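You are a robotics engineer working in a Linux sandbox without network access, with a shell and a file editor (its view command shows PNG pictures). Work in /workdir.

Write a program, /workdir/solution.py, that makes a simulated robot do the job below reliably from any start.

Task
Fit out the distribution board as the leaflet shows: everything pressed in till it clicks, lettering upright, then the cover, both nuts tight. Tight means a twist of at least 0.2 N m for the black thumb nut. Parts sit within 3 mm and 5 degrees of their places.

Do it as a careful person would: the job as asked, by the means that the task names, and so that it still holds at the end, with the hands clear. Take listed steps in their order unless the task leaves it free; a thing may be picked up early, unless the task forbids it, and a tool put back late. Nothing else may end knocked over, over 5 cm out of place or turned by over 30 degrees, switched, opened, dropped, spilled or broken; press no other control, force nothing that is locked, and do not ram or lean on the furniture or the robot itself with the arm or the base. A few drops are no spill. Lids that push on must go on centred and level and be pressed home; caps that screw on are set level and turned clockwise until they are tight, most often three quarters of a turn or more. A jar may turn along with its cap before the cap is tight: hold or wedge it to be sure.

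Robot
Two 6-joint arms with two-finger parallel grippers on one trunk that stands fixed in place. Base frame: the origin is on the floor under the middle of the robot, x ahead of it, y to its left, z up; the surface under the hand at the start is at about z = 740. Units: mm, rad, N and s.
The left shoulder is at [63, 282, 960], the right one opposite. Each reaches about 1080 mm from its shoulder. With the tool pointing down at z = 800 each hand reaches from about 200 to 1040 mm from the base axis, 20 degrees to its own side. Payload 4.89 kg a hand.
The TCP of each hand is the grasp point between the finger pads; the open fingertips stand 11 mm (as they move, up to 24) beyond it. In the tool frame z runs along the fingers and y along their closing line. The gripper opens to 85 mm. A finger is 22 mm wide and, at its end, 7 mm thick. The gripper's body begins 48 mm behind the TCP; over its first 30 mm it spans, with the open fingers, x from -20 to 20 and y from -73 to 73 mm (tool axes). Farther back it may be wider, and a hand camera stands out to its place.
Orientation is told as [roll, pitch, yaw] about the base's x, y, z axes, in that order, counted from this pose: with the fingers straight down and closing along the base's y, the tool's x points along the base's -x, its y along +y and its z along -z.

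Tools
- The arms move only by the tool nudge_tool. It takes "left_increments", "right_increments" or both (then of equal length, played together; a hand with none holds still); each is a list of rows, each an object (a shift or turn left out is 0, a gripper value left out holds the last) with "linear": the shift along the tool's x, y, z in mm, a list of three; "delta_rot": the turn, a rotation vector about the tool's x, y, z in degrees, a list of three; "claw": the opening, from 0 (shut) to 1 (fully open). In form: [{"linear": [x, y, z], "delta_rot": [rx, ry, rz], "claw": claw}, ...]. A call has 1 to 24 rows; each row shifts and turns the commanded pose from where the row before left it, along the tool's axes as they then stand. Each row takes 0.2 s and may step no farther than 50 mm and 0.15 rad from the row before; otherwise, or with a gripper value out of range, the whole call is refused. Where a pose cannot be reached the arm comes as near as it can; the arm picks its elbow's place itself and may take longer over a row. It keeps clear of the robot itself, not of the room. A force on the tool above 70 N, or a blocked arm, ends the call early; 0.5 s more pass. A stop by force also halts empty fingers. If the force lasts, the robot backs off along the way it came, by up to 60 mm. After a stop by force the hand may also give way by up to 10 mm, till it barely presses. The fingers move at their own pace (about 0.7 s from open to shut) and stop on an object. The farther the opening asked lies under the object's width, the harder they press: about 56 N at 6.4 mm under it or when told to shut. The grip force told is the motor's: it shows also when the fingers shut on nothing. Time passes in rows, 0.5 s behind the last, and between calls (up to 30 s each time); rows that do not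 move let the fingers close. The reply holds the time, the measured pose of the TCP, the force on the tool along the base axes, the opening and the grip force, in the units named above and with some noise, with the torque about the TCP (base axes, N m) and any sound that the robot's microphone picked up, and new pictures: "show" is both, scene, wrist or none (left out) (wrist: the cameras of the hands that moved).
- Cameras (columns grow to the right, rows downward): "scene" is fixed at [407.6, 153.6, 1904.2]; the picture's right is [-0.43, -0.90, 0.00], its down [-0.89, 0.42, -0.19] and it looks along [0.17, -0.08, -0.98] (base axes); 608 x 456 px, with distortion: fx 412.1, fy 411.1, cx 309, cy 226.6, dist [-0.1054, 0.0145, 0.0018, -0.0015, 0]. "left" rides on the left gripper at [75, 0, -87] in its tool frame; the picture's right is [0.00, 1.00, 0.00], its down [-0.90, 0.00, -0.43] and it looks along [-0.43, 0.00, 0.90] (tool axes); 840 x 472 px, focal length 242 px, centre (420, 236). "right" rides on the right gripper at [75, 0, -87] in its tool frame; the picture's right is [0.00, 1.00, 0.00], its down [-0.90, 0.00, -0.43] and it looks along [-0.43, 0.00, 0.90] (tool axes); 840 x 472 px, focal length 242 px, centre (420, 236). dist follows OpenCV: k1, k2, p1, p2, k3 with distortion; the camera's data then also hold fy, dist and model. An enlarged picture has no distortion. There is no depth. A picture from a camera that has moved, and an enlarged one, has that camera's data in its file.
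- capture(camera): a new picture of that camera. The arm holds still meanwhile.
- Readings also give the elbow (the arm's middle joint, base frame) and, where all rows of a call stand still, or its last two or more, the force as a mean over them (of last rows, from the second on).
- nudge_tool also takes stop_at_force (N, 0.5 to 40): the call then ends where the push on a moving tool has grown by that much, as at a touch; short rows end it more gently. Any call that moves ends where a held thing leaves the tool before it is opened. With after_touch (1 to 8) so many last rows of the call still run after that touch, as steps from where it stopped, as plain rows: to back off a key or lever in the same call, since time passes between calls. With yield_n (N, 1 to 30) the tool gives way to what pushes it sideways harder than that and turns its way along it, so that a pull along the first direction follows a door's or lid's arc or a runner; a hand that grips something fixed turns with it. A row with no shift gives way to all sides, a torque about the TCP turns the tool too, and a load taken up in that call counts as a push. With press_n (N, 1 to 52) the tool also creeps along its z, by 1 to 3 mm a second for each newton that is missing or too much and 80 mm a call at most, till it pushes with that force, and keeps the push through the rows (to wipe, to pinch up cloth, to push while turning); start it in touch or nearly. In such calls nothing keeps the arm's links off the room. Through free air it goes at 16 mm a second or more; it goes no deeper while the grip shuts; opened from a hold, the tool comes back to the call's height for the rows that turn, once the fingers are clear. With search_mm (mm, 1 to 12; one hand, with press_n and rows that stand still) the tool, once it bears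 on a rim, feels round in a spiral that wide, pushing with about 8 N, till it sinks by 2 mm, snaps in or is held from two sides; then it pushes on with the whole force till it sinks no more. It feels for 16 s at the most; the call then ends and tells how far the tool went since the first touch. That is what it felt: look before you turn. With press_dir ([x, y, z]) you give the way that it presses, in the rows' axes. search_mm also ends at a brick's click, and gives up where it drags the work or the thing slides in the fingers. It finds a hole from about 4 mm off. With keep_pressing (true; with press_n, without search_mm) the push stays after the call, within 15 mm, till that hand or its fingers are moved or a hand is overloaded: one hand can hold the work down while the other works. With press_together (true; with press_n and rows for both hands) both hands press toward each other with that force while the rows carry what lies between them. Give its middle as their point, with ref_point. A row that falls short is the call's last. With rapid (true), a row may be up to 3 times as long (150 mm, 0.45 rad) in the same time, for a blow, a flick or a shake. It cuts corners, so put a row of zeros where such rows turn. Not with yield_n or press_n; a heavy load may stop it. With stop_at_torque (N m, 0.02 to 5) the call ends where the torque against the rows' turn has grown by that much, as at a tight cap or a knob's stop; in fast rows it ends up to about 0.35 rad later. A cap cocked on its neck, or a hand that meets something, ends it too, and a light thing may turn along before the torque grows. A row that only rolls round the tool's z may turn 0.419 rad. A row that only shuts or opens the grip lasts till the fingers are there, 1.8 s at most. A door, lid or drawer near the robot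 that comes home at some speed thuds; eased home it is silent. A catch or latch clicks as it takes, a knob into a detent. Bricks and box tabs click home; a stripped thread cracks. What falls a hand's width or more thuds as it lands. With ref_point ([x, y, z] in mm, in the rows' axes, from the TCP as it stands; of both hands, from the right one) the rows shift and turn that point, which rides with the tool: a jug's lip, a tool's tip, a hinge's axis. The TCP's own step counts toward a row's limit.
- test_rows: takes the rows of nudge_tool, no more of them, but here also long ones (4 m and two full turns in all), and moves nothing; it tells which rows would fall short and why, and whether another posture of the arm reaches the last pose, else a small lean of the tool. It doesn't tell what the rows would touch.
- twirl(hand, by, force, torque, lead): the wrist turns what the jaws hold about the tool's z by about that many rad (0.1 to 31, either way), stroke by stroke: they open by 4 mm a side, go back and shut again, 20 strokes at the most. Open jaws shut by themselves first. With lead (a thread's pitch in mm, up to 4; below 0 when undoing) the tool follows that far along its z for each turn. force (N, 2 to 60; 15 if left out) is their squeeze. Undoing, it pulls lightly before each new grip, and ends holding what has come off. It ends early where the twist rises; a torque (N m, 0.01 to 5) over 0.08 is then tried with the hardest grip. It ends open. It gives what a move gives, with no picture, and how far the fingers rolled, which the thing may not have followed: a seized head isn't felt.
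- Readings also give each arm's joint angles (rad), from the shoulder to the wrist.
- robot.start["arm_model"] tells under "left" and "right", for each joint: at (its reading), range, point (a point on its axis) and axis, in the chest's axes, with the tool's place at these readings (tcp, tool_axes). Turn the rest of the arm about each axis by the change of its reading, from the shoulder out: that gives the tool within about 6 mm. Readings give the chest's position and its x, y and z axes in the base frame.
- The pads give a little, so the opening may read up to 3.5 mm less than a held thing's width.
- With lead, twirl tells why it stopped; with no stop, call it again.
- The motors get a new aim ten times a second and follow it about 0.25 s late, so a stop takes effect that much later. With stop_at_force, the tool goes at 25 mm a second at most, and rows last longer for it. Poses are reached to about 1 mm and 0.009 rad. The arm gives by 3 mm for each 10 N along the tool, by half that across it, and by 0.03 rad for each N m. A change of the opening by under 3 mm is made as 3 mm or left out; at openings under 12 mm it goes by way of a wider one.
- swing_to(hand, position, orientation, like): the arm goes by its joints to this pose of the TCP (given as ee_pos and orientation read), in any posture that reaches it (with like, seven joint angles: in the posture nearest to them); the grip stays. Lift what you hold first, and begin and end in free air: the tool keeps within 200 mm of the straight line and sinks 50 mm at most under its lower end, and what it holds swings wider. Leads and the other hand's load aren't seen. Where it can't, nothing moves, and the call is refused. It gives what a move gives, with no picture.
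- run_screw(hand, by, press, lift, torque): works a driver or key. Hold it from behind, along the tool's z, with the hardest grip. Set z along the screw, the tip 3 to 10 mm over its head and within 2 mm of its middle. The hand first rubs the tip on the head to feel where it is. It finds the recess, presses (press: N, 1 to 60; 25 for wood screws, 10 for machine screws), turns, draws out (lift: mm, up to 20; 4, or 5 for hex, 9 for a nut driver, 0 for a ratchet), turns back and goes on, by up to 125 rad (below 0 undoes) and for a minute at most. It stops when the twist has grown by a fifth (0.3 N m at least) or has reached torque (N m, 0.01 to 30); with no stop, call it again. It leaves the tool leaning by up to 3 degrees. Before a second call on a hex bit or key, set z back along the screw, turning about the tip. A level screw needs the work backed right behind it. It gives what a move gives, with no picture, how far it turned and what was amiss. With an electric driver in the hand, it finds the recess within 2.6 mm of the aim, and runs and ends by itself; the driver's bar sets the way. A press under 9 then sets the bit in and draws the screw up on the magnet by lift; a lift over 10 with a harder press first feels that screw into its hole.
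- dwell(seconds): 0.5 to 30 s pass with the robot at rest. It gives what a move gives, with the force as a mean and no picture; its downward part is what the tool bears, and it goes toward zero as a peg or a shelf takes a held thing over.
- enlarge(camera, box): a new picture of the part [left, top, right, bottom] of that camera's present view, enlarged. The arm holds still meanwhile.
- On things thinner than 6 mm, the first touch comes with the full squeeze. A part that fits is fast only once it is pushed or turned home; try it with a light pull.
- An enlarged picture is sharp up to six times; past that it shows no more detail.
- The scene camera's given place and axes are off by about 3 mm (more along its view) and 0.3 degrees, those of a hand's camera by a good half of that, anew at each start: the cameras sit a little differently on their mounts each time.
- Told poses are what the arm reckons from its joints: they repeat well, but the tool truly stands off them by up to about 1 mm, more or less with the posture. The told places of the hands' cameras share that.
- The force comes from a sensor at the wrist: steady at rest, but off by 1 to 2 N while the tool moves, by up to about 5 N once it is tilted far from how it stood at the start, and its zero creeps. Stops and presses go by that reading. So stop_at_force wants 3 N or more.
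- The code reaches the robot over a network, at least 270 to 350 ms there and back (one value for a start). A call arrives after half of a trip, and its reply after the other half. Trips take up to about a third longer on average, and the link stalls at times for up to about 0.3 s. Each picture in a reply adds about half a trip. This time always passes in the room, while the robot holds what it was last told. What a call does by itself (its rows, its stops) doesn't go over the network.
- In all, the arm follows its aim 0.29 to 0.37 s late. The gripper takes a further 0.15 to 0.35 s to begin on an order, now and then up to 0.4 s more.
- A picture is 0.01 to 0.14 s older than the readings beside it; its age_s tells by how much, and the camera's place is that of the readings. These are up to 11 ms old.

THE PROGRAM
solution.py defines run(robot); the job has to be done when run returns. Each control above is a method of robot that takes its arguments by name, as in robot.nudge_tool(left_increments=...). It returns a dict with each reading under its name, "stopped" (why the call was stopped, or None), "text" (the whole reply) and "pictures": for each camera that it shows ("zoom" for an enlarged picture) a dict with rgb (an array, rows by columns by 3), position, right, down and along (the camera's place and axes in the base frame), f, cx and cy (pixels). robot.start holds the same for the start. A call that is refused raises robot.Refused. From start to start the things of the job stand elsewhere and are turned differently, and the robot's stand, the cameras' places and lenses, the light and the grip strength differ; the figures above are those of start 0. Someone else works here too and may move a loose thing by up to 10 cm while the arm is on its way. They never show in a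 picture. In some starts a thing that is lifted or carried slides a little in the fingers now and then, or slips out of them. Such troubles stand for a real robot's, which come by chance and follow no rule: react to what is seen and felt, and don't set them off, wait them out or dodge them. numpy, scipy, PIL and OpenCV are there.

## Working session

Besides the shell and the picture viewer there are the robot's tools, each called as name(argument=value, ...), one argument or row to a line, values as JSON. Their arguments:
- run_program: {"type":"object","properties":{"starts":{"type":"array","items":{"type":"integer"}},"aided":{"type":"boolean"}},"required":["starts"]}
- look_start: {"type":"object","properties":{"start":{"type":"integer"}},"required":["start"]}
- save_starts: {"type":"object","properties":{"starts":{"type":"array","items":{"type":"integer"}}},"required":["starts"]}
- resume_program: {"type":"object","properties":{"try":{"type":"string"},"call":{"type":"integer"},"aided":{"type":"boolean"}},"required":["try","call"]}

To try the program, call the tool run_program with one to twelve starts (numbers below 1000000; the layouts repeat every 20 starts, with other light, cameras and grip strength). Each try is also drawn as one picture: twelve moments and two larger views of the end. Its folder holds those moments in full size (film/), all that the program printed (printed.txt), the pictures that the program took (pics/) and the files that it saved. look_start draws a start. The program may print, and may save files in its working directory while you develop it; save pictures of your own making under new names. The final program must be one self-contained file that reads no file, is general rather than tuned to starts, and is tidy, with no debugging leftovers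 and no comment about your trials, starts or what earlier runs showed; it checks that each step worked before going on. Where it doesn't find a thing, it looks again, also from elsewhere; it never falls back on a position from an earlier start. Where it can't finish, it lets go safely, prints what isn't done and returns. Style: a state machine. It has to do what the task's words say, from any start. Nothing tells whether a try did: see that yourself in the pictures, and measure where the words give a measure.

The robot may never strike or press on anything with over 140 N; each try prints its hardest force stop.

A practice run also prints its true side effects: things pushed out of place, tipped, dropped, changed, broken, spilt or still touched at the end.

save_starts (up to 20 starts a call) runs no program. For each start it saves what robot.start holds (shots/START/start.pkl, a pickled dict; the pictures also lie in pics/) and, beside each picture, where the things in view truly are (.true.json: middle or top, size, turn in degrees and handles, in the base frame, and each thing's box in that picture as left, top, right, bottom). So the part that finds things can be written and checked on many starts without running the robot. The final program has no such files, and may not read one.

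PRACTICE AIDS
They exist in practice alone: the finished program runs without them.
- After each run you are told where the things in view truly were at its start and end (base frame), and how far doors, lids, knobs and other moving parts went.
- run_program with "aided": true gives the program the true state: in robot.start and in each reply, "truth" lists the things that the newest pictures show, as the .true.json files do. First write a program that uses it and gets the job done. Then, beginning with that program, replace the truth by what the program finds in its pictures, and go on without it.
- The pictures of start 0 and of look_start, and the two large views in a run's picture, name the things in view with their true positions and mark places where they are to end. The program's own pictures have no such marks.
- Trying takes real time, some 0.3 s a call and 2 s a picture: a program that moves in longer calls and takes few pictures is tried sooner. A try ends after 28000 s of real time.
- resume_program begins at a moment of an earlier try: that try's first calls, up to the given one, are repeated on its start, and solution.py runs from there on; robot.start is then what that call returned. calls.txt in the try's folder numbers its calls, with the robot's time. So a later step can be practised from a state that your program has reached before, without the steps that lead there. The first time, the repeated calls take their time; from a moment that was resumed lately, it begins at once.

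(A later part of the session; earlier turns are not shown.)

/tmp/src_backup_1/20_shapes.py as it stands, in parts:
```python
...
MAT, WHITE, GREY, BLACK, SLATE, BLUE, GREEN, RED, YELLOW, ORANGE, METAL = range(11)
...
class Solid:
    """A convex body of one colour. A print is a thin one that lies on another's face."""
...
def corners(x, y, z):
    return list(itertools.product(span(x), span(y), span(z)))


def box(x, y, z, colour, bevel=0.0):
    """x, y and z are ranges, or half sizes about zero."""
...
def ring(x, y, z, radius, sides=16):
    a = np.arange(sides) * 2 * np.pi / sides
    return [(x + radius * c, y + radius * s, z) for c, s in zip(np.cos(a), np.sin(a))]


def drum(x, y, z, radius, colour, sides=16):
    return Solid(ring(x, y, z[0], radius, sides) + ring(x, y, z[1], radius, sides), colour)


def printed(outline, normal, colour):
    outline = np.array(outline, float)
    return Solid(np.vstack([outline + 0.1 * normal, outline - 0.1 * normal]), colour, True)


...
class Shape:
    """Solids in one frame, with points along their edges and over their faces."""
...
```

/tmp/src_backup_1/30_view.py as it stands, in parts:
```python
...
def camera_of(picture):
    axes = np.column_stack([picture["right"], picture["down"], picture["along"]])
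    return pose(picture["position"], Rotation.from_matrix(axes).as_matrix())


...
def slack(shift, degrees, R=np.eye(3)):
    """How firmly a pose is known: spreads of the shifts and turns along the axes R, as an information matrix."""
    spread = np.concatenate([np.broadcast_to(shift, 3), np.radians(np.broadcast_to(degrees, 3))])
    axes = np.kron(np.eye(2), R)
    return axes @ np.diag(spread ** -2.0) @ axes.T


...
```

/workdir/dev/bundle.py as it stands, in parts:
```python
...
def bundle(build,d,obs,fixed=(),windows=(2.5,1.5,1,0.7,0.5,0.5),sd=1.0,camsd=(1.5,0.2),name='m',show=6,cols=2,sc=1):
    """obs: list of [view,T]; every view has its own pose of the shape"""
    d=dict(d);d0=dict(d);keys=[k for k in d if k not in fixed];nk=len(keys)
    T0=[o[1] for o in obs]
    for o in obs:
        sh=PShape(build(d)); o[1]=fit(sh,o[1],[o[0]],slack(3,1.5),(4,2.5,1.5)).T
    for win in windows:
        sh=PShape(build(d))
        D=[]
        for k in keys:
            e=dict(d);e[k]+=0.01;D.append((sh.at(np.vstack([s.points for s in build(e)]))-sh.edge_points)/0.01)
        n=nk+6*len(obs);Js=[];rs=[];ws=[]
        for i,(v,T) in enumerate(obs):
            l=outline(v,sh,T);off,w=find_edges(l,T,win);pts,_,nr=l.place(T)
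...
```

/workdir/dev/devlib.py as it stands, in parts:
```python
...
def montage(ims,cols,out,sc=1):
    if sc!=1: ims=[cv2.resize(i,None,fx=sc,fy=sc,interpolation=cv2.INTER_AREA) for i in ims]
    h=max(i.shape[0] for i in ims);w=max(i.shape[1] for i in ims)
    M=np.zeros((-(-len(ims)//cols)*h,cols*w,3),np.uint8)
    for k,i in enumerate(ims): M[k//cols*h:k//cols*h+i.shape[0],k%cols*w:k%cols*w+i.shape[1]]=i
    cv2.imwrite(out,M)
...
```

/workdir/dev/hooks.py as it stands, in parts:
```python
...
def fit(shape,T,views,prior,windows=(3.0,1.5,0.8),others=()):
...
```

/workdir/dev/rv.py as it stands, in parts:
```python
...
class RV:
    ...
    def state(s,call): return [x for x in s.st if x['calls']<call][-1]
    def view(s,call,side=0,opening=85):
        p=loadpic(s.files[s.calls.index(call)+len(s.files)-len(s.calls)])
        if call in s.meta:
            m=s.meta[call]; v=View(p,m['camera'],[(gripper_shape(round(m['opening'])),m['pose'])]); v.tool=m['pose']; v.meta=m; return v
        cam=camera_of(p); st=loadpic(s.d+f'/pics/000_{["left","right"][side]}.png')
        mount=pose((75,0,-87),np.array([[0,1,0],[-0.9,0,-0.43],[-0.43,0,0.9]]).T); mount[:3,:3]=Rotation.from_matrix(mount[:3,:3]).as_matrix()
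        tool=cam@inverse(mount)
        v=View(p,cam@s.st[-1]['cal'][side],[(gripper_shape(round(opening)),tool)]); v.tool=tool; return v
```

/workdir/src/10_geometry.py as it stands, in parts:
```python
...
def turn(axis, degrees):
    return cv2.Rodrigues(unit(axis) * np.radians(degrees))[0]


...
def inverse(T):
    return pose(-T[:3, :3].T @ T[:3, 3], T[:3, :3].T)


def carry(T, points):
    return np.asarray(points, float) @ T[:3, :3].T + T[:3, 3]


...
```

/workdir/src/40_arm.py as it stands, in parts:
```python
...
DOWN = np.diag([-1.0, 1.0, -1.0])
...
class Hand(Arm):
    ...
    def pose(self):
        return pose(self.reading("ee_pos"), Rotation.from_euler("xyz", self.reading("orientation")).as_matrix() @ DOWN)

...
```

View /workdir/pics/m1.jpg

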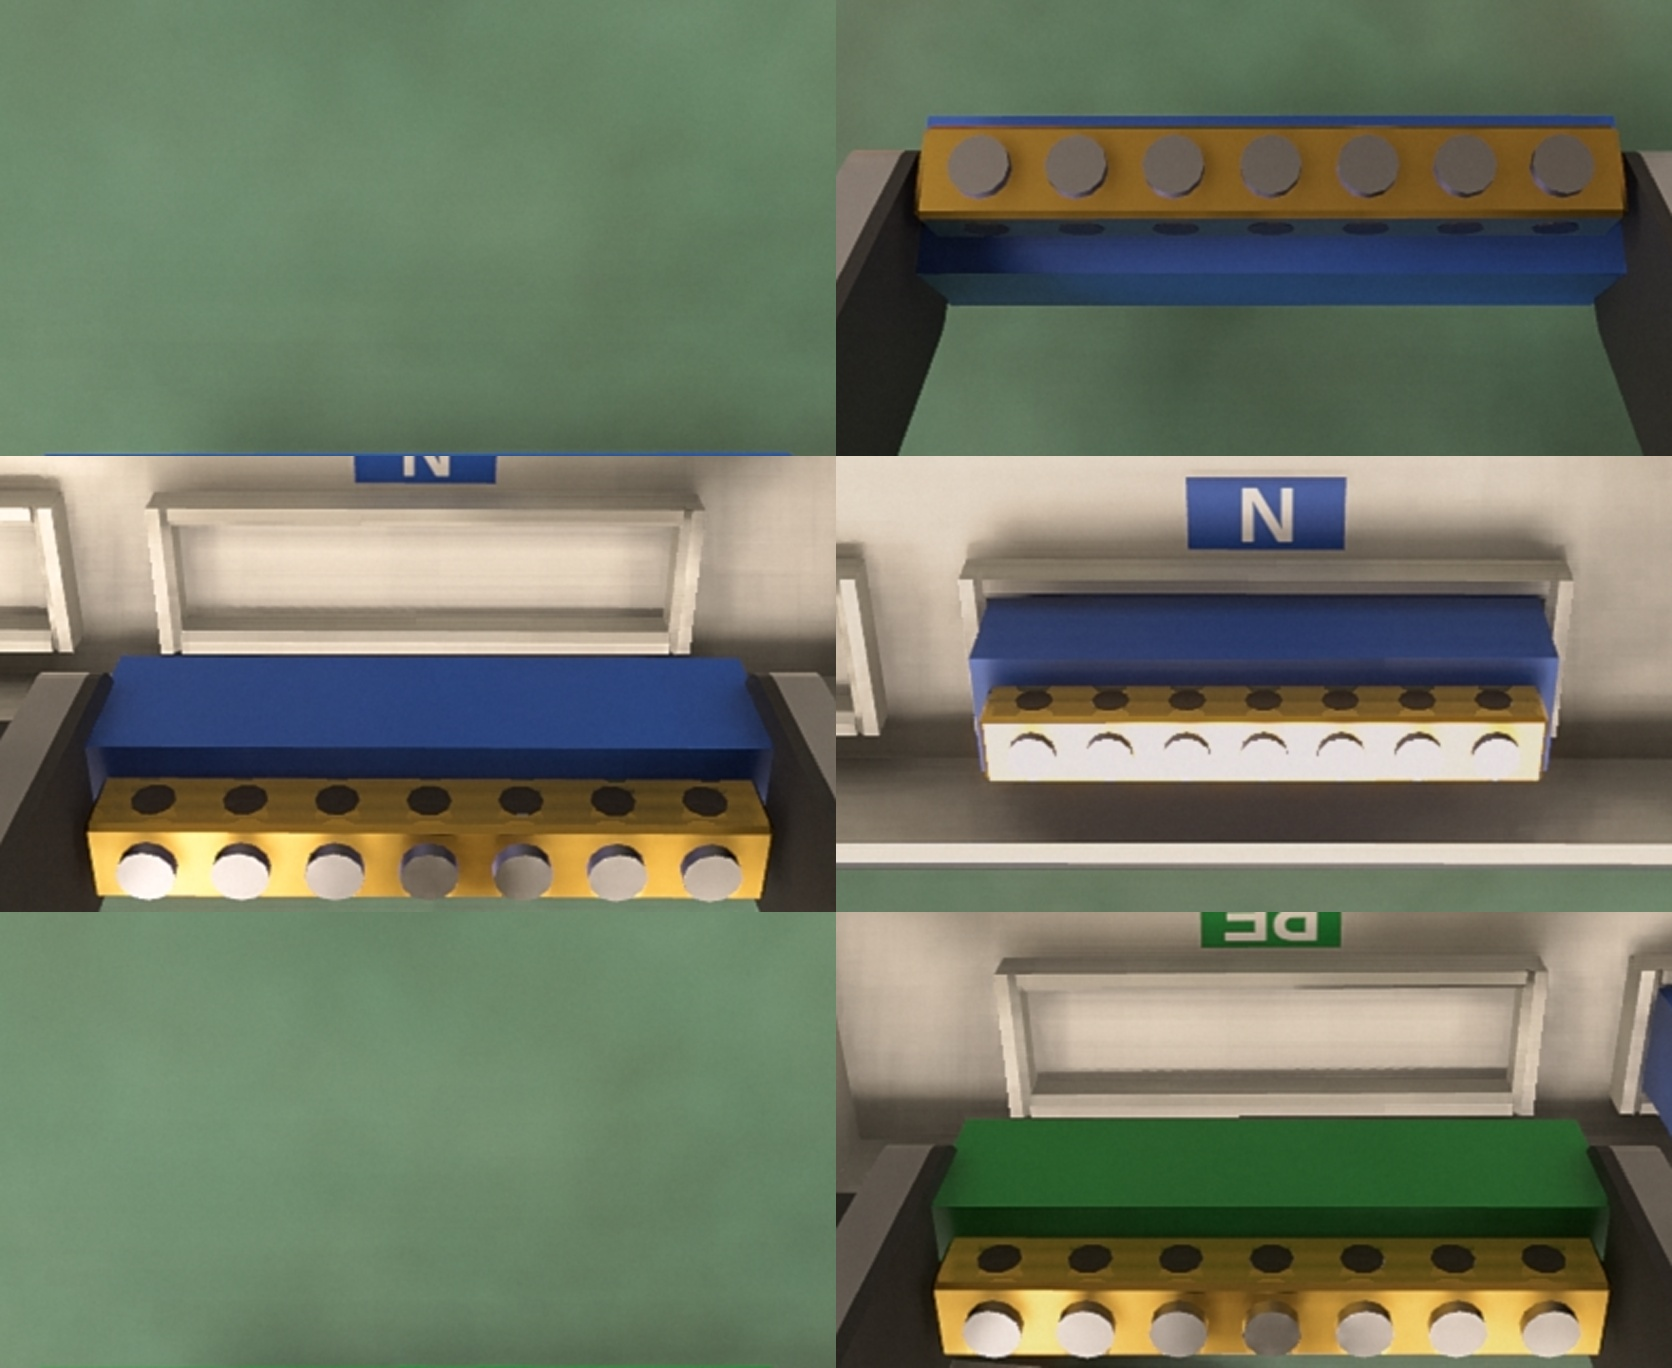

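```bash
cd /workdir/dev && cat > meas7.py <<'EOF'
from rv import *
exec(open('bundle.py').read().split('\n',1)[1])
r=RV('009')
def build(d):
    s=[Solid(corners(d['hx']-d['bv'],d['hy']-d['bv'],[0])+corners(d['hx'],d['hy'],(d['bz'],d['h'])),BLUE),box(d['mx'],d['my'],(d['h'],d['mz']),METAL)]
    for k in range(-3,4):
        x=k*d['p']
        s.append(drum(x,0,(d['mz'],d['sz']),d['sr'],GREY,12))
        for sg in(-1,1):
            s.append(printed([(a,sg*d['my'],b) for a,b,_ in ring(x,d['oz'],0,d['orad'],12)],Y*sg,BLACK))
    return s
d=dict(hx=35,hy=8,bv=1,bz=1,h=16,mx=32,my=4,mz=24,p=9,sz=26,sr=2.8,oz=20,orad=2.2)
sh=Shape(build(d))
obs=[]
def thingT(c,name): return [T for n,T,_,_ in r.state(c)['loose'] if n==name][0]
for c,name in [(27,'neutral bar'),(45,'neutral bar'),(68,'neutral bar'),(101,'earth bar'),(118,'earth bar'),(144,'earth bar')]:
    v=r.view(c);T=thingT(c,name)
    f=fit(sh,T,[v],slack((4,4,1),(.5,.5,5)),(5,2.5,1.2,.8));print(c,f.quality,f.T[:3,3]);obs.append([v,f.T])
for c in (35,53,81,84,108,129,153,156):
    v=r.view(c,opening=70);best=None
    for a in {35:[90,-90],108:[90,-90],53:[40,-40,50,-50],129:[40,-40,50,-50]}.get(c,[0]):
      for dz in (-3,0,3):
       for dx in(-3,0,3):
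        R=turn(Y,a)@np.array([[0,1,0],[1,0,0],[0,0,-1.]])
        T=v.tool@pose((dx,0,dz+12)-R@[0,0,9],R)
        f=fit(sh,T,[v],slack((3,.6,3),(.7,5,.7),v.tool[:3,:3]),(4,2,1,.7))
        if best is None or f.quality>best.quality: best=f
    print(c,best.quality,(inverse(v.tool)@best.T)[:3,3],np.degrees(np.arctan2((inverse(v.tool)@best.T)[0,2],-(inverse(v.tool)@best.T)[2,2])));obs.append([v,best.T])
obs=obs[6:]+obs[:6]
d=bundle(build,d,obs,fixed=('hx','bv','bz'),name='m',show=4,camsd=(2,1))
for v,T in obs[:8]:
    G=inverse(v.tool)@T;print(G[:3,3],np.degrees(np.arctan2(G[0,2],-G[2,2])))
for v,T in obs[8:]: print(T[:3,3],T[2,:3])
EOF
export OMP_NUM_THREADS=1 OPENBLAS_NUM_THREADS=1; python3 meas7.py
```

```text
27 0.7163221667854597 [859.63 434.93 748.76]
45 0.794462459466201 [507.65 451.9  748.42]
68 0.6963688485427616 [506.1  460.26 741.43]
101 0.7535714285714286 [821.26 289.69 748.62]
118 0.860418743768694 [507.46 451.38 748.61]
144 0.7740950719581334 [506.89 459.77 741.42]
35 0.7018572825024438 [13.71  0.21  5.72] -91.49357028451125
53 0.8201590271281571 [-5.32 -0.74 23.52] 50.69206338550309
81 0.8846153846153846 [ 2.54 -0.76 21.34] -4.8360065814977276
84 0.9212730318257956 [ 1.95 -0.76 21.18] -3.345981610439622
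108 0.9929078014184398 [ 5.75 -0.04  7.68] -90.87533173648725
129 0.8202537593984961 [-5.33 -0.77 24.3 ] 50.417913779601164
153 0.8414769572459744 [ 3.22 -0.75 22.27] -4.389229764998675
156 0.9166206515737161 [ 2.56 -0.63 22.21] -2.9863637693736202
m hy=8.04(0.03), h=17.01(0.09), mx=32.56(0.05), my=4.16(0.02), mz=24.86(0.10), p=9.02(0.01), sz=26.57(0.11), sr=2.86(0.01), oz=20.36(0.10), orad=2.18(0.02)
  view offsets [-0.6  1.9 -3.2] [-0.2 -0.3 -1.6] [ 0.9  0.  -1.1] [ 1.1 -0.  -1.2] [-1.7 -0.6 -0.5] [-0.2 -0.2 -1.4] [ 1.  -0.  -1.1] [ 1.  -0.2 -1.1]
[11.78 -0.22  8.94] -91.03570647603537
[-6.32 -0.86 24.75] 50.460419773115845
[ 1.68 -0.75 22.47] -3.7866539517738187
[ 1.02 -0.78 22.47] -2.22576761956463
[5.39 1.68 8.17] -90.8265721383771
[-6.21 -0.82 25.39] 50.102555711441205
[ 2.25 -0.78 23.38] -3.018951400489403
[ 1.73 -0.8  23.44] -1.8700243463678599
[858.63 434.96 748.63] [-0.  1.  0.]
[508.19 450.98 748.63] [ 0.    1.   -0.02]
[506.16 460.3  740.67] [-0.   -0.01  1.  ]
[820.26 289.54 748.62] [-0.    1.    0.01]
[508.03 450.4  748.58] [-0.    1.   -0.02]
[506.7  459.71 740.88] [-0.   -0.02  1.  ]
```

```bash
cd /workdir/dev && python3 -c "
from rv import *
r=RV('009')
ims=[]
for c,box in [(35,(180,232,660,472)),(108,(180,232,660,472)),(169,(180,180,660,420)),(156,(180,232,660,472))]:
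    v=r.view(c); ims.append(cv2.resize(v.rgb[box[1]:box[3],box[0]:box[2],::-1],None,fx=1.75,fy=1.75,interpolation=cv2.INTER_CUBIC))
M=cv2.imread('/workdir/pics/m.png')
montage(ims,2,'/workdir/pics/m1.jpg')
A=cv2.imread('/workdir/pics/m1.jpg');cv2.imwrite('/workdir/pics/m1.jpg',np.vstack([A,M[:,:A.shape[1]]]))
"
```

```text
(no output)
```

View /workdir/pics/m1.jpg

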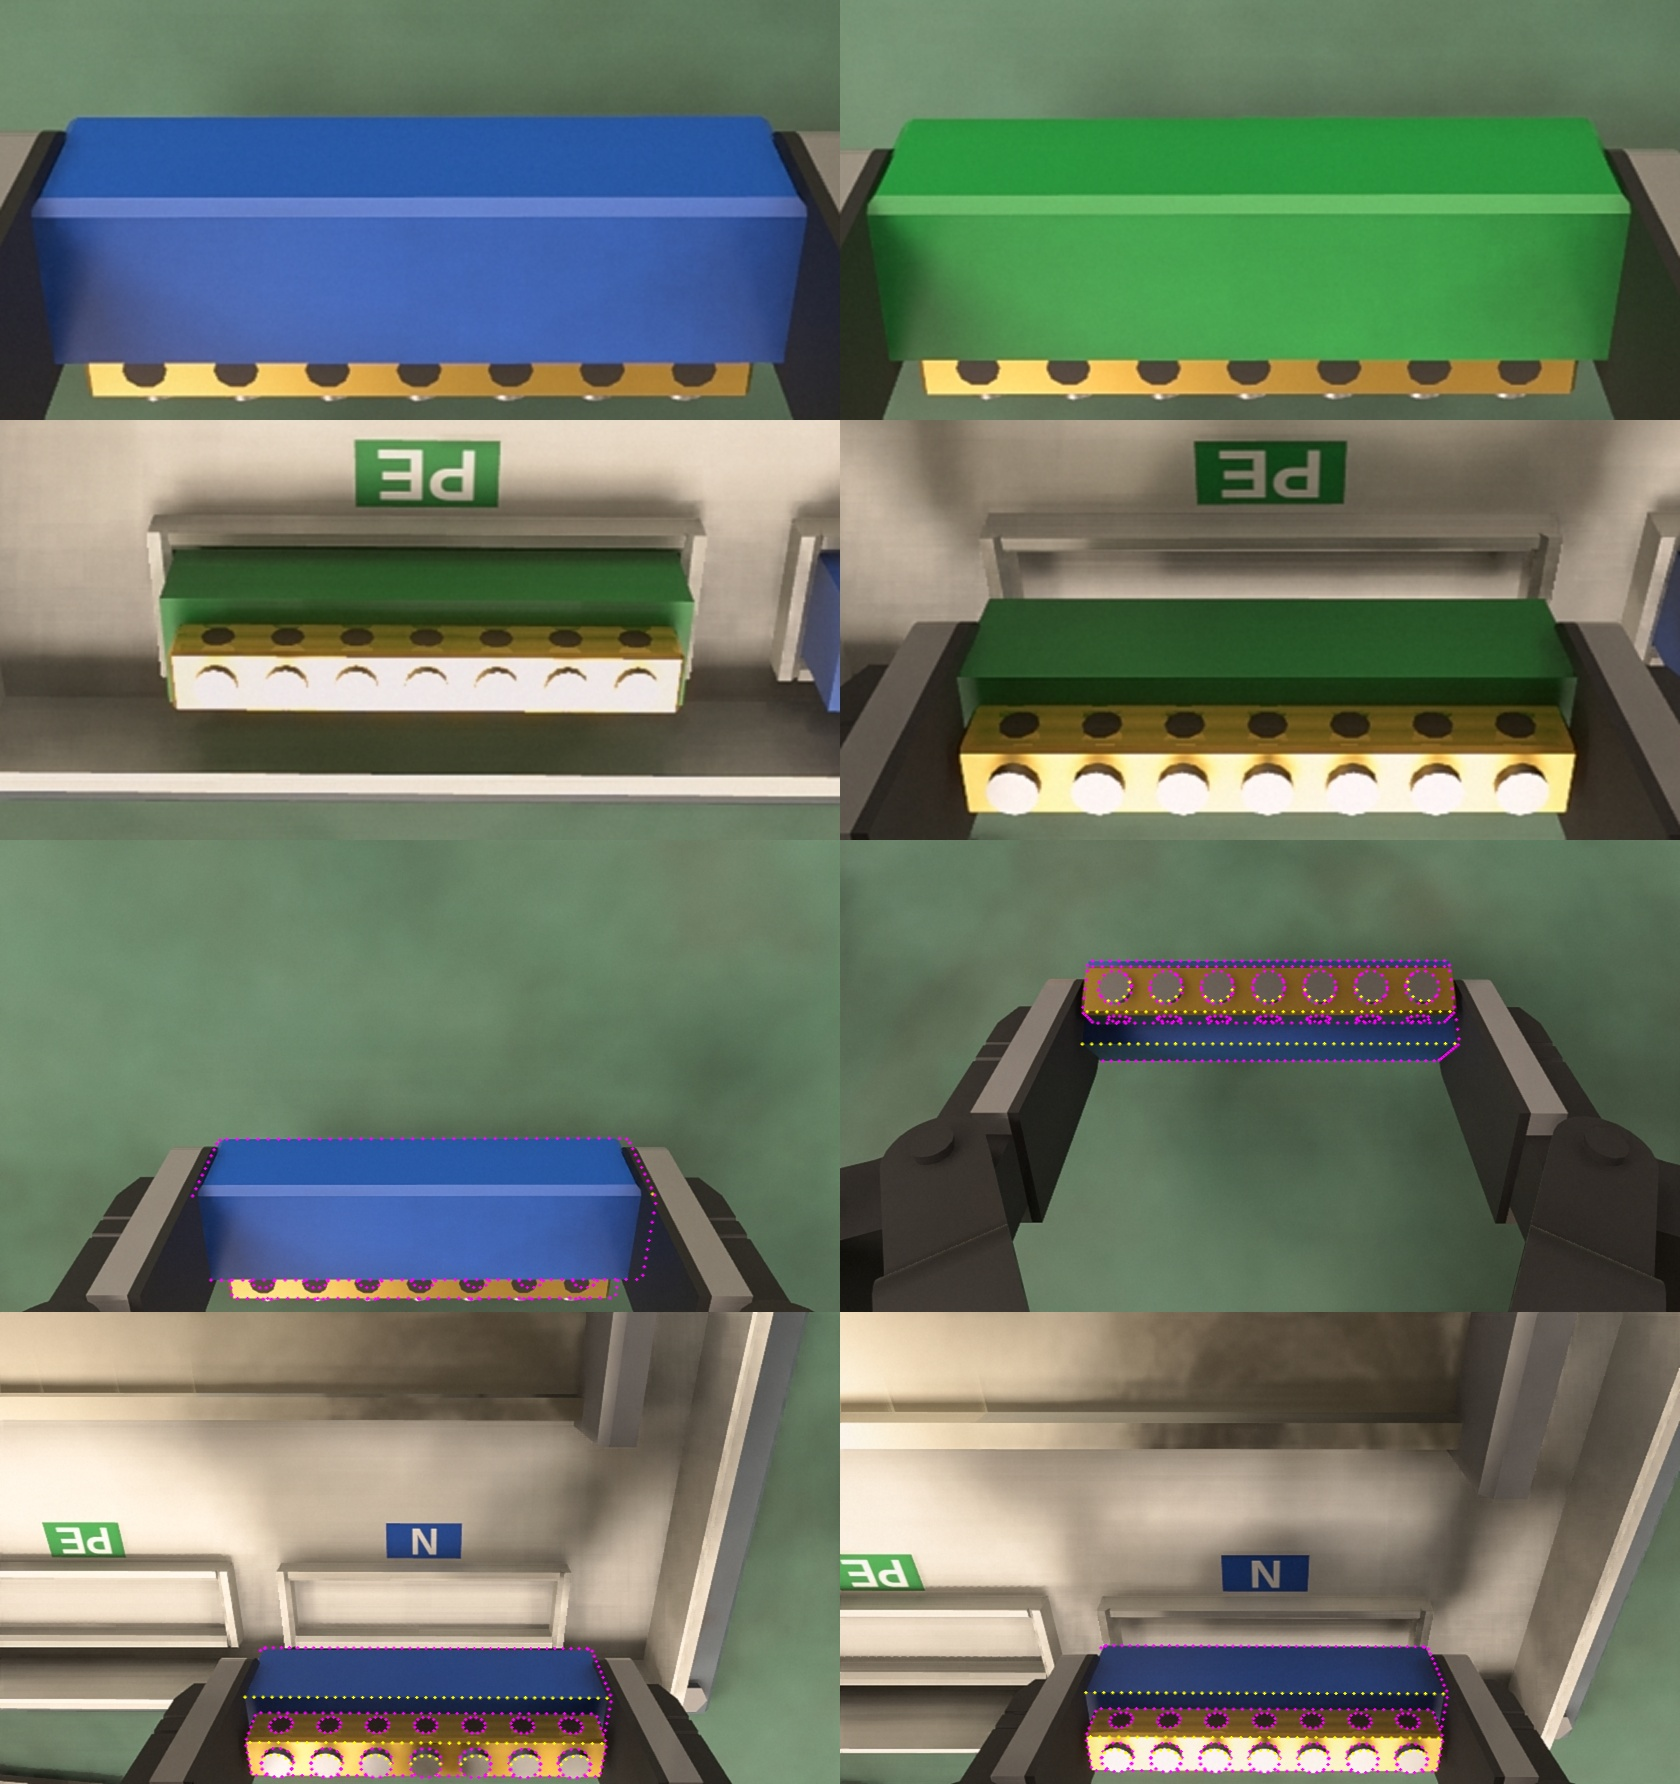

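```bash
cd /workdir/dev && python3 - <<'EOF'
s=open('rv.py').read()
s=s.replace("""mount=pose((75,0,-87),np.array([[0,1,0],[-0.9,0,-0.43],[-0.43,0,0.9]]).T); mount[:3,:3]=Rotation.from_matrix(mount[:3,:3]).as_matrix()""","""S=pickle.load(open('/workdir/shots/0/start.pkl','rb'));sd=['left','right'][side]
        mount=inverse(pose(S[sd+'_ee_pos'],Rotation.from_euler('xyz',S[sd+'_orientation']).as_matrix()@DOWN))@camera_of(S['pictures'][sd])""")
open('rv.py','w').write(s)
s=open('meas7.py').read()
s=s.replace("v=r.view(c,opening=70);","v=r.view(c,opening=70);v.hidden=[];").replace("fixed=('hx','bv','bz')","fixed=('hx',)").replace("show=4,camsd=(2,1)","show=6,camsd=(2,1),windows=(2,1.5,1,.7,.7,.5,.5,.4)").replace("h=16,mx=32,my=4,mz=24,p=9,sz=26,sr=2.8,oz=20","h=16,mx=33,my=4,mz=24,p=9,sz=26,sr=2.8,oz=20")
open('meas7.py','w').write(s)
EOF
export OMP_NUM_THREADS=1 OPENBLAS_NUM_THREADS=1; python3 meas7.py
```

```text
27 0.7350852272727272 [859.71 434.9  748.59]
45 0.8505718547986076 [507.66 451.86 748.39]
68 0.7313646106215765 [506.18 460.33 741.14]
101 0.7615658362989324 [821.34 289.69 748.47]
118 0.9104922923918448 [507.48 451.34 748.56]
144 0.7882403992189194 [506.99 459.83 741.15]
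35 0.6830601092896175 [13.58 -0.45  4.85] -91.76086683131442
53 0.8251892635925672 [-6.2  -0.48 23.59] 50.80567352198117
81 0.8204576043068641 [ 1.91 -0.47 21.2 ] -4.986092638196079
84 0.88371467025572 [ 1.13 -0.43 21.36] -3.7310582392244793
108 0.6762425900592796 [14.13 -0.51  6.86] -91.27009794155065
129 0.8312975339940077 [-6.06 -0.46 24.18] 50.56300145440077
153 0.8193808882907133 [ 2.57 -0.42 22.12] -4.46404761200401
156 0.8998654104979812 [ 1.84 -0.41 22.25] -3.2408331026613912
m hy=8.09(0.02), bv=0.16(0.07), bz=0.27(0.12), h=16.34(0.10), mx=32.73(0.05), my=4.17(0.02), mz=24.25(0.10), p=9.07(0.01), sz=25.98(0.10), sr=2.87(0.01), oz=19.70(0.10), orad=2.20(0.02)
  view offsets [-0.1  0.3 -0.9] [-0.1 -0.5 -0.9] [ 1.2  0.1 -0.7] [ 1.1 -0.  -0.4] [-1.7  1.6 -3.1] [-0.3 -0.3 -1. ] [ 1.2  0.  -0.7] [ 1.2 -0.1 -0.5]
[13.24 -0.52  5.73] -91.5368933707721
[-6.66 -0.81 24.44] 50.54000617070739
[ 0.73 -0.39 21.94] -3.771006963697799
[ 0.06 -0.43 21.95] -2.1252015996252487
[11.84  0.2   9.92] -90.65512167489521
[-6.61 -0.59 25.16] 50.161402873556796
[ 1.36 -0.39 22.87] -3.1248576564773782
[ 0.75 -0.47 22.93] -1.740464501753228
[859.37 434.89 748.46] [0.   1.   0.01]
[508.04 451.22 748.38] [-0.    1.   -0.02]
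[506.37 460.46 740.67] [-0.   -0.01  1.  ]
[820.97 289.63 748.47] [0.   1.   0.01]
[507.89 450.69 748.33] [-0.    1.   -0.02]
[506.91 459.87 740.86] [-0.01 -0.02  1.  ]
```

```bash
cd /workdir/dev && cat > meas7.py <<'EOF'
from rv import *
exec(open('bundle.py').read().split('\n',1)[1].replace("slack(3,1.5),(4,2.5,1.5)","slack(2,0.1),(1.5,1)"))
r=RV('009')
def build(d):
    s=[Solid(corners(d['hx']-d['bv'],d['hy']-d['bv'],[0])+corners(d['hx'],d['hy'],(d['bv'],d['h'])),BLUE),box(d['mx'],d['my'],(d['h'],d['mz']),METAL)]
    for k in range(-3,4):
        x=k*d['p']
        s.append(drum(x,0,(d['mz'],d['sz']),d['sr'],GREY,12))
        for sg in(-1,1):
            s.append(printed([(a,sg*d['my'],b) for a,b,_ in ring(x,d['oz'],0,d['orad'],12)],Y*sg,BLACK))
    return s
d=dict(hx=35,hy=8,bv=1,h=16,mx=33,my=4.2,mz=24.3,p=9.15,sz=26,sr=2.9,oz=20,orad=2.2)
sh=Shape(build(d))
obs=[]
def thingT(c,name): return [T for n,T,_,_ in r.state(c)['loose'] if n==name][0]
for c,a in {35:-90,108:-90,53:50,81:0,84:0,129:50,153:0,156:0}.items():
    v=r.view(c,opening=70);v.hidden=[];best=None
    for dz in (-6,-3,0,3,6):
       for dx in(-6,-3,0,3,6):
        R=turn(Y,a)@np.array([[0,1,0],[1,0,0],[0,0,-1.]])
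        T=v.tool@pose((dx,0,dz+12)-R@[0,0,9],R)
        f=fit(sh,T,[v],slack((3,.6,3),(.3,.05,.3),v.tool[:3,:3]),(3,1.5,.7))
        if best is None or f.quality*f.count>best.quality*best.count: best=f
    print(c,best.quality,(inverse(v.tool)@best.T)[:3,3],np.degrees(np.arctan2((inverse(v.tool)@best.T)[0,2],-(inverse(v.tool)@best.T)[2,2])));obs.append([v,best.T])
for c,name in [(27,'neutral bar'),(45,'neutral bar'),(68,'neutral bar'),(101,'earth bar'),(118,'earth bar'),(144,'earth bar')]:
    v=r.view(c);T=thingT(c,name)
    f=fit(sh,T,[v],slack((4,4,1),(.1,.1,5)),(5,2.5,1.2,.8));print(c,f.quality,f.T[:3,3]);obs.append([v,f.T])
d=bundle(build,d,obs,fixed=('hx',),name='m',show=6,camsd=(2,.1),windows=(1.5,1,.7,.7,.5,.5,.4))
for v,T in obs[:8]:
    G=inverse(v.tool)@T;print(G[:3,3],np.degrees(np.arctan2(G[0,2],-G[2,2])))
for v,T in obs[8:]: print(T[:3,3],T[2,:3])
EOF
export OMP_NUM_THREADS=1 OPENBLAS_NUM_THREADS=1; python3 meas7.py
```

```text
35 0.3534506089309878 [-11.1   -0.43  13.28] 89.99543285874026
108 0.36400541271989173 [-10.67  -0.16  15.58] 89.99596087740721
53 0.27972027972027974 [12.59  0.08 13.83] -49.99965603473366
81 0.8775295663600525 [-1.43 -0.46 22.71] -0.001261409458235729
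84 0.8708827404479579 [-1.42 -0.45 22.67] -0.0007809904781627008
129 0.27972027972027974 [11.63  0.18 15.59] -49.999550755442044
153 0.8425755584756898 [-0.56 -0.47 23.69] -0.000730842581616722
156 0.8396846254927727 [-0.57 -0.46 23.67] -0.00025355382028226735
27 0.6970880681818181 [859.7  434.95 748.47]
45 0.8363636363636363 [508.13 451.02 747.71]
68 0.7601281757839323 [506.8  460.58 739.98]
101 0.7231833910034602 [821.25 289.71 748.31]
118 0.8392204628501827 [507.95 450.38 747.69]
144 0.7682119205298014 [507.7  460.14 739.97]
m hy=7.97(0.04), bv=0.02(0.03), h=17.16(0.05), mx=32.91(0.04), my=4.04(0.02), mz=25.45(0.06), p=9.12(0.01), sz=27.17(0.06), sr=2.86(0.01), oz=20.67(0.06), orad=2.29(0.02)
  view offsets [-0.8  1.4  0.1] [-0.1  0.8  1. ] [-1.6 -0.5 -2.3] [-0.2 -0.  -0.9] [-0.1 -0.  -1. ] [-1.3 -0.5 -0.7] [-0.2  0.  -0.8] [ 0. -0. -1.]
[-12.72  -0.45  13.13] 89.99511501719175
[-11.4   -0.48  14.56] 90.00800120926327
[11.87  0.48 16.52] -49.99862677538536
[-1.23 -0.46 23.66] -0.03617344465834863
[-1.21 -0.46 23.6 ] -0.02549969240612607
[11.96  0.39 17.05] -50.000470108068185
[-0.32 -0.47 24.54] -0.015055625409724847
[-0.44 -0.47 24.63] 0.060395602909040585
[858.35 435.02 748.72] [-0.  1. -0.]
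[508.58 450.29 747.77] [-0.  1.  0.]
[506.94 460.68 738.8 ] [-0.  0.  1.]
[819.94 289.55 748.54] [-0.  1. -0.]
[508.53 449.38 747.53] [-0.  1.  0.]
[507.38 459.98 739.66] [-0. -0.  1.]
```

```bash
cd /workdir/dev && sed -i 's/{35:-90,108:-90,53:50,81:0,84:0,129:50,153:0,156:0}/{35:90,108:90,53:-50,81:0,84:0,129:-50,153:0,156:0}/' meas7.py && export OMP_NUM_THREADS=1 OPENBLAS_NUM_THREADS=1; python3 meas7.py
```

```text
35 0.7468123861566485 [ 6.24 -0.46 13.04] -89.99997681324199
108 0.7586798114016288 [ 7.36 -0.47 14.53] -90.00051051456053
53 0.9071249715456406 [-6.45 -0.49 24.49] 50.001024138463855
81 0.8775295663600525 [-1.43 -0.46 22.71] -0.001261409458235729
84 0.8708827404479579 [-1.42 -0.45 22.67] -0.0007809904781627008
129 0.9095853161114886 [-6.83 -0.59 25.58] 50.00441511307072
153 0.8425755584756898 [-0.56 -0.47 23.69] -0.000730842581616722
156 0.8396846254927727 [-0.57 -0.46 23.67] -0.00025355382028226735
27 0.6970880681818181 [859.7  434.95 748.47]
45 0.8363636363636363 [508.13 451.02 747.71]
68 0.7601281757839323 [506.8  460.58 739.98]
101 0.7231833910034602 [821.25 289.71 748.31]
118 0.8392204628501827 [507.95 450.38 747.69]
144 0.7682119205298014 [507.7  460.14 739.97]
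m hy=8.10(0.02), bv=0.21(0.04), h=17.58(0.06), mx=33.09(0.03), my=4.10(0.02), mz=25.77(0.06), p=9.16(0.01), sz=27.50(0.06), sr=2.88(0.01), oz=21.04(0.07), orad=2.30(0.02)
  view offsets [ 0.9 -1.5 -0.1] [ 0.9 -1.6  0.1] [-0.3 -0.2 -2.7] [ 0.1  0.  -1.6] [ 0.4 -0.  -1.6] [-0.2 -0.1 -2.1] [ 0.   0.  -1.5] [ 0.4 -0.  -1.6]
[ 8.03 -0.47 13.15] -89.99804574005769
[ 9.19 -0.48 14.47] -90.01440653751843
[-8.28 -0.52 26.48] 50.016182868783616
[-1.48 -0.44 24.28] -0.04791513896154538
[-1.56 -0.45 24.28] 0.025139320164229543
[-8.24 -0.53 27.09] 49.93262239561454
[-0.6  -0.47 25.21] -0.03965240180361767
[-0.77 -0.47 25.31] 0.08027560200752207
[859.19 434.93 745.98] [-0.  1. -0.]
[509.42 448.91 746.98] [-0.  1.  0.]
[507.36 460.96 737.15] [-0.  0.  1.]
[820.53 289.52 746.57] [-0.  1. -0.]
[509.39 447.76 746.64] [-0.  1. -0.]
[507.8  460.19 738.13] [ 0. -0.  1.]
```

```bash
cd /workdir/dev && cat > t.py <<'EOF'
from rv import *
r=RV('009')
def edge(v,L,xa,xb,y,k,ox,oy):
    px=np.array([[(xa+.5)/k-.5+ox,(y+.5)/k-.5+oy],[(xb+.5)/k-.5+ox,(y+.5)/k-.5+oy]])
    n=(px-v.middle)/v.f; d=L/(n[1,0]-n[0,0]); P=np.column_stack([n*d,[d,d]])
    return carry(inverse(v.tool)@v.camera,P.mean(0))
v=r.view(81);print(v.f)
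for nm,L,a in [('bot',70,(121,742,201)),('top',70,(88,771,291)),('brass foot',66,(104,756,323)),('brass top near',66,(88,772,375)),('brass top far',66,(96,762,441))]: print(nm,edge(v,L,*a,1.9,200,232))
v=r.view(35);print(v.f)
for nm,L,a in [('bev',70,(33,806,217)),('top',70,(56,785,362)),('brass top',66,(90,749,396)),('bev2',68,(40,797,197))]: print(nm,edge(v,L,*a,1.75,180,232))
EOF
python3 t.py
```

```text
590.8
bot [ 8.18 -0.17 21.38]
top [ 5.94 -0.42  7.59]
brass foot [ 3.87 -0.37  5.03]
brass top near [ 2.68 -0.39 -1.42]
brass top far [-5.19 -0.46 -1.93]
710.9
bev [ 7.05 -0.4   5.47]
top [-9.63 -0.26  5.06]
brass top [-16.36  -0.33   7.54]
bev2 [ 9.22 -0.5   5.5 ]
```

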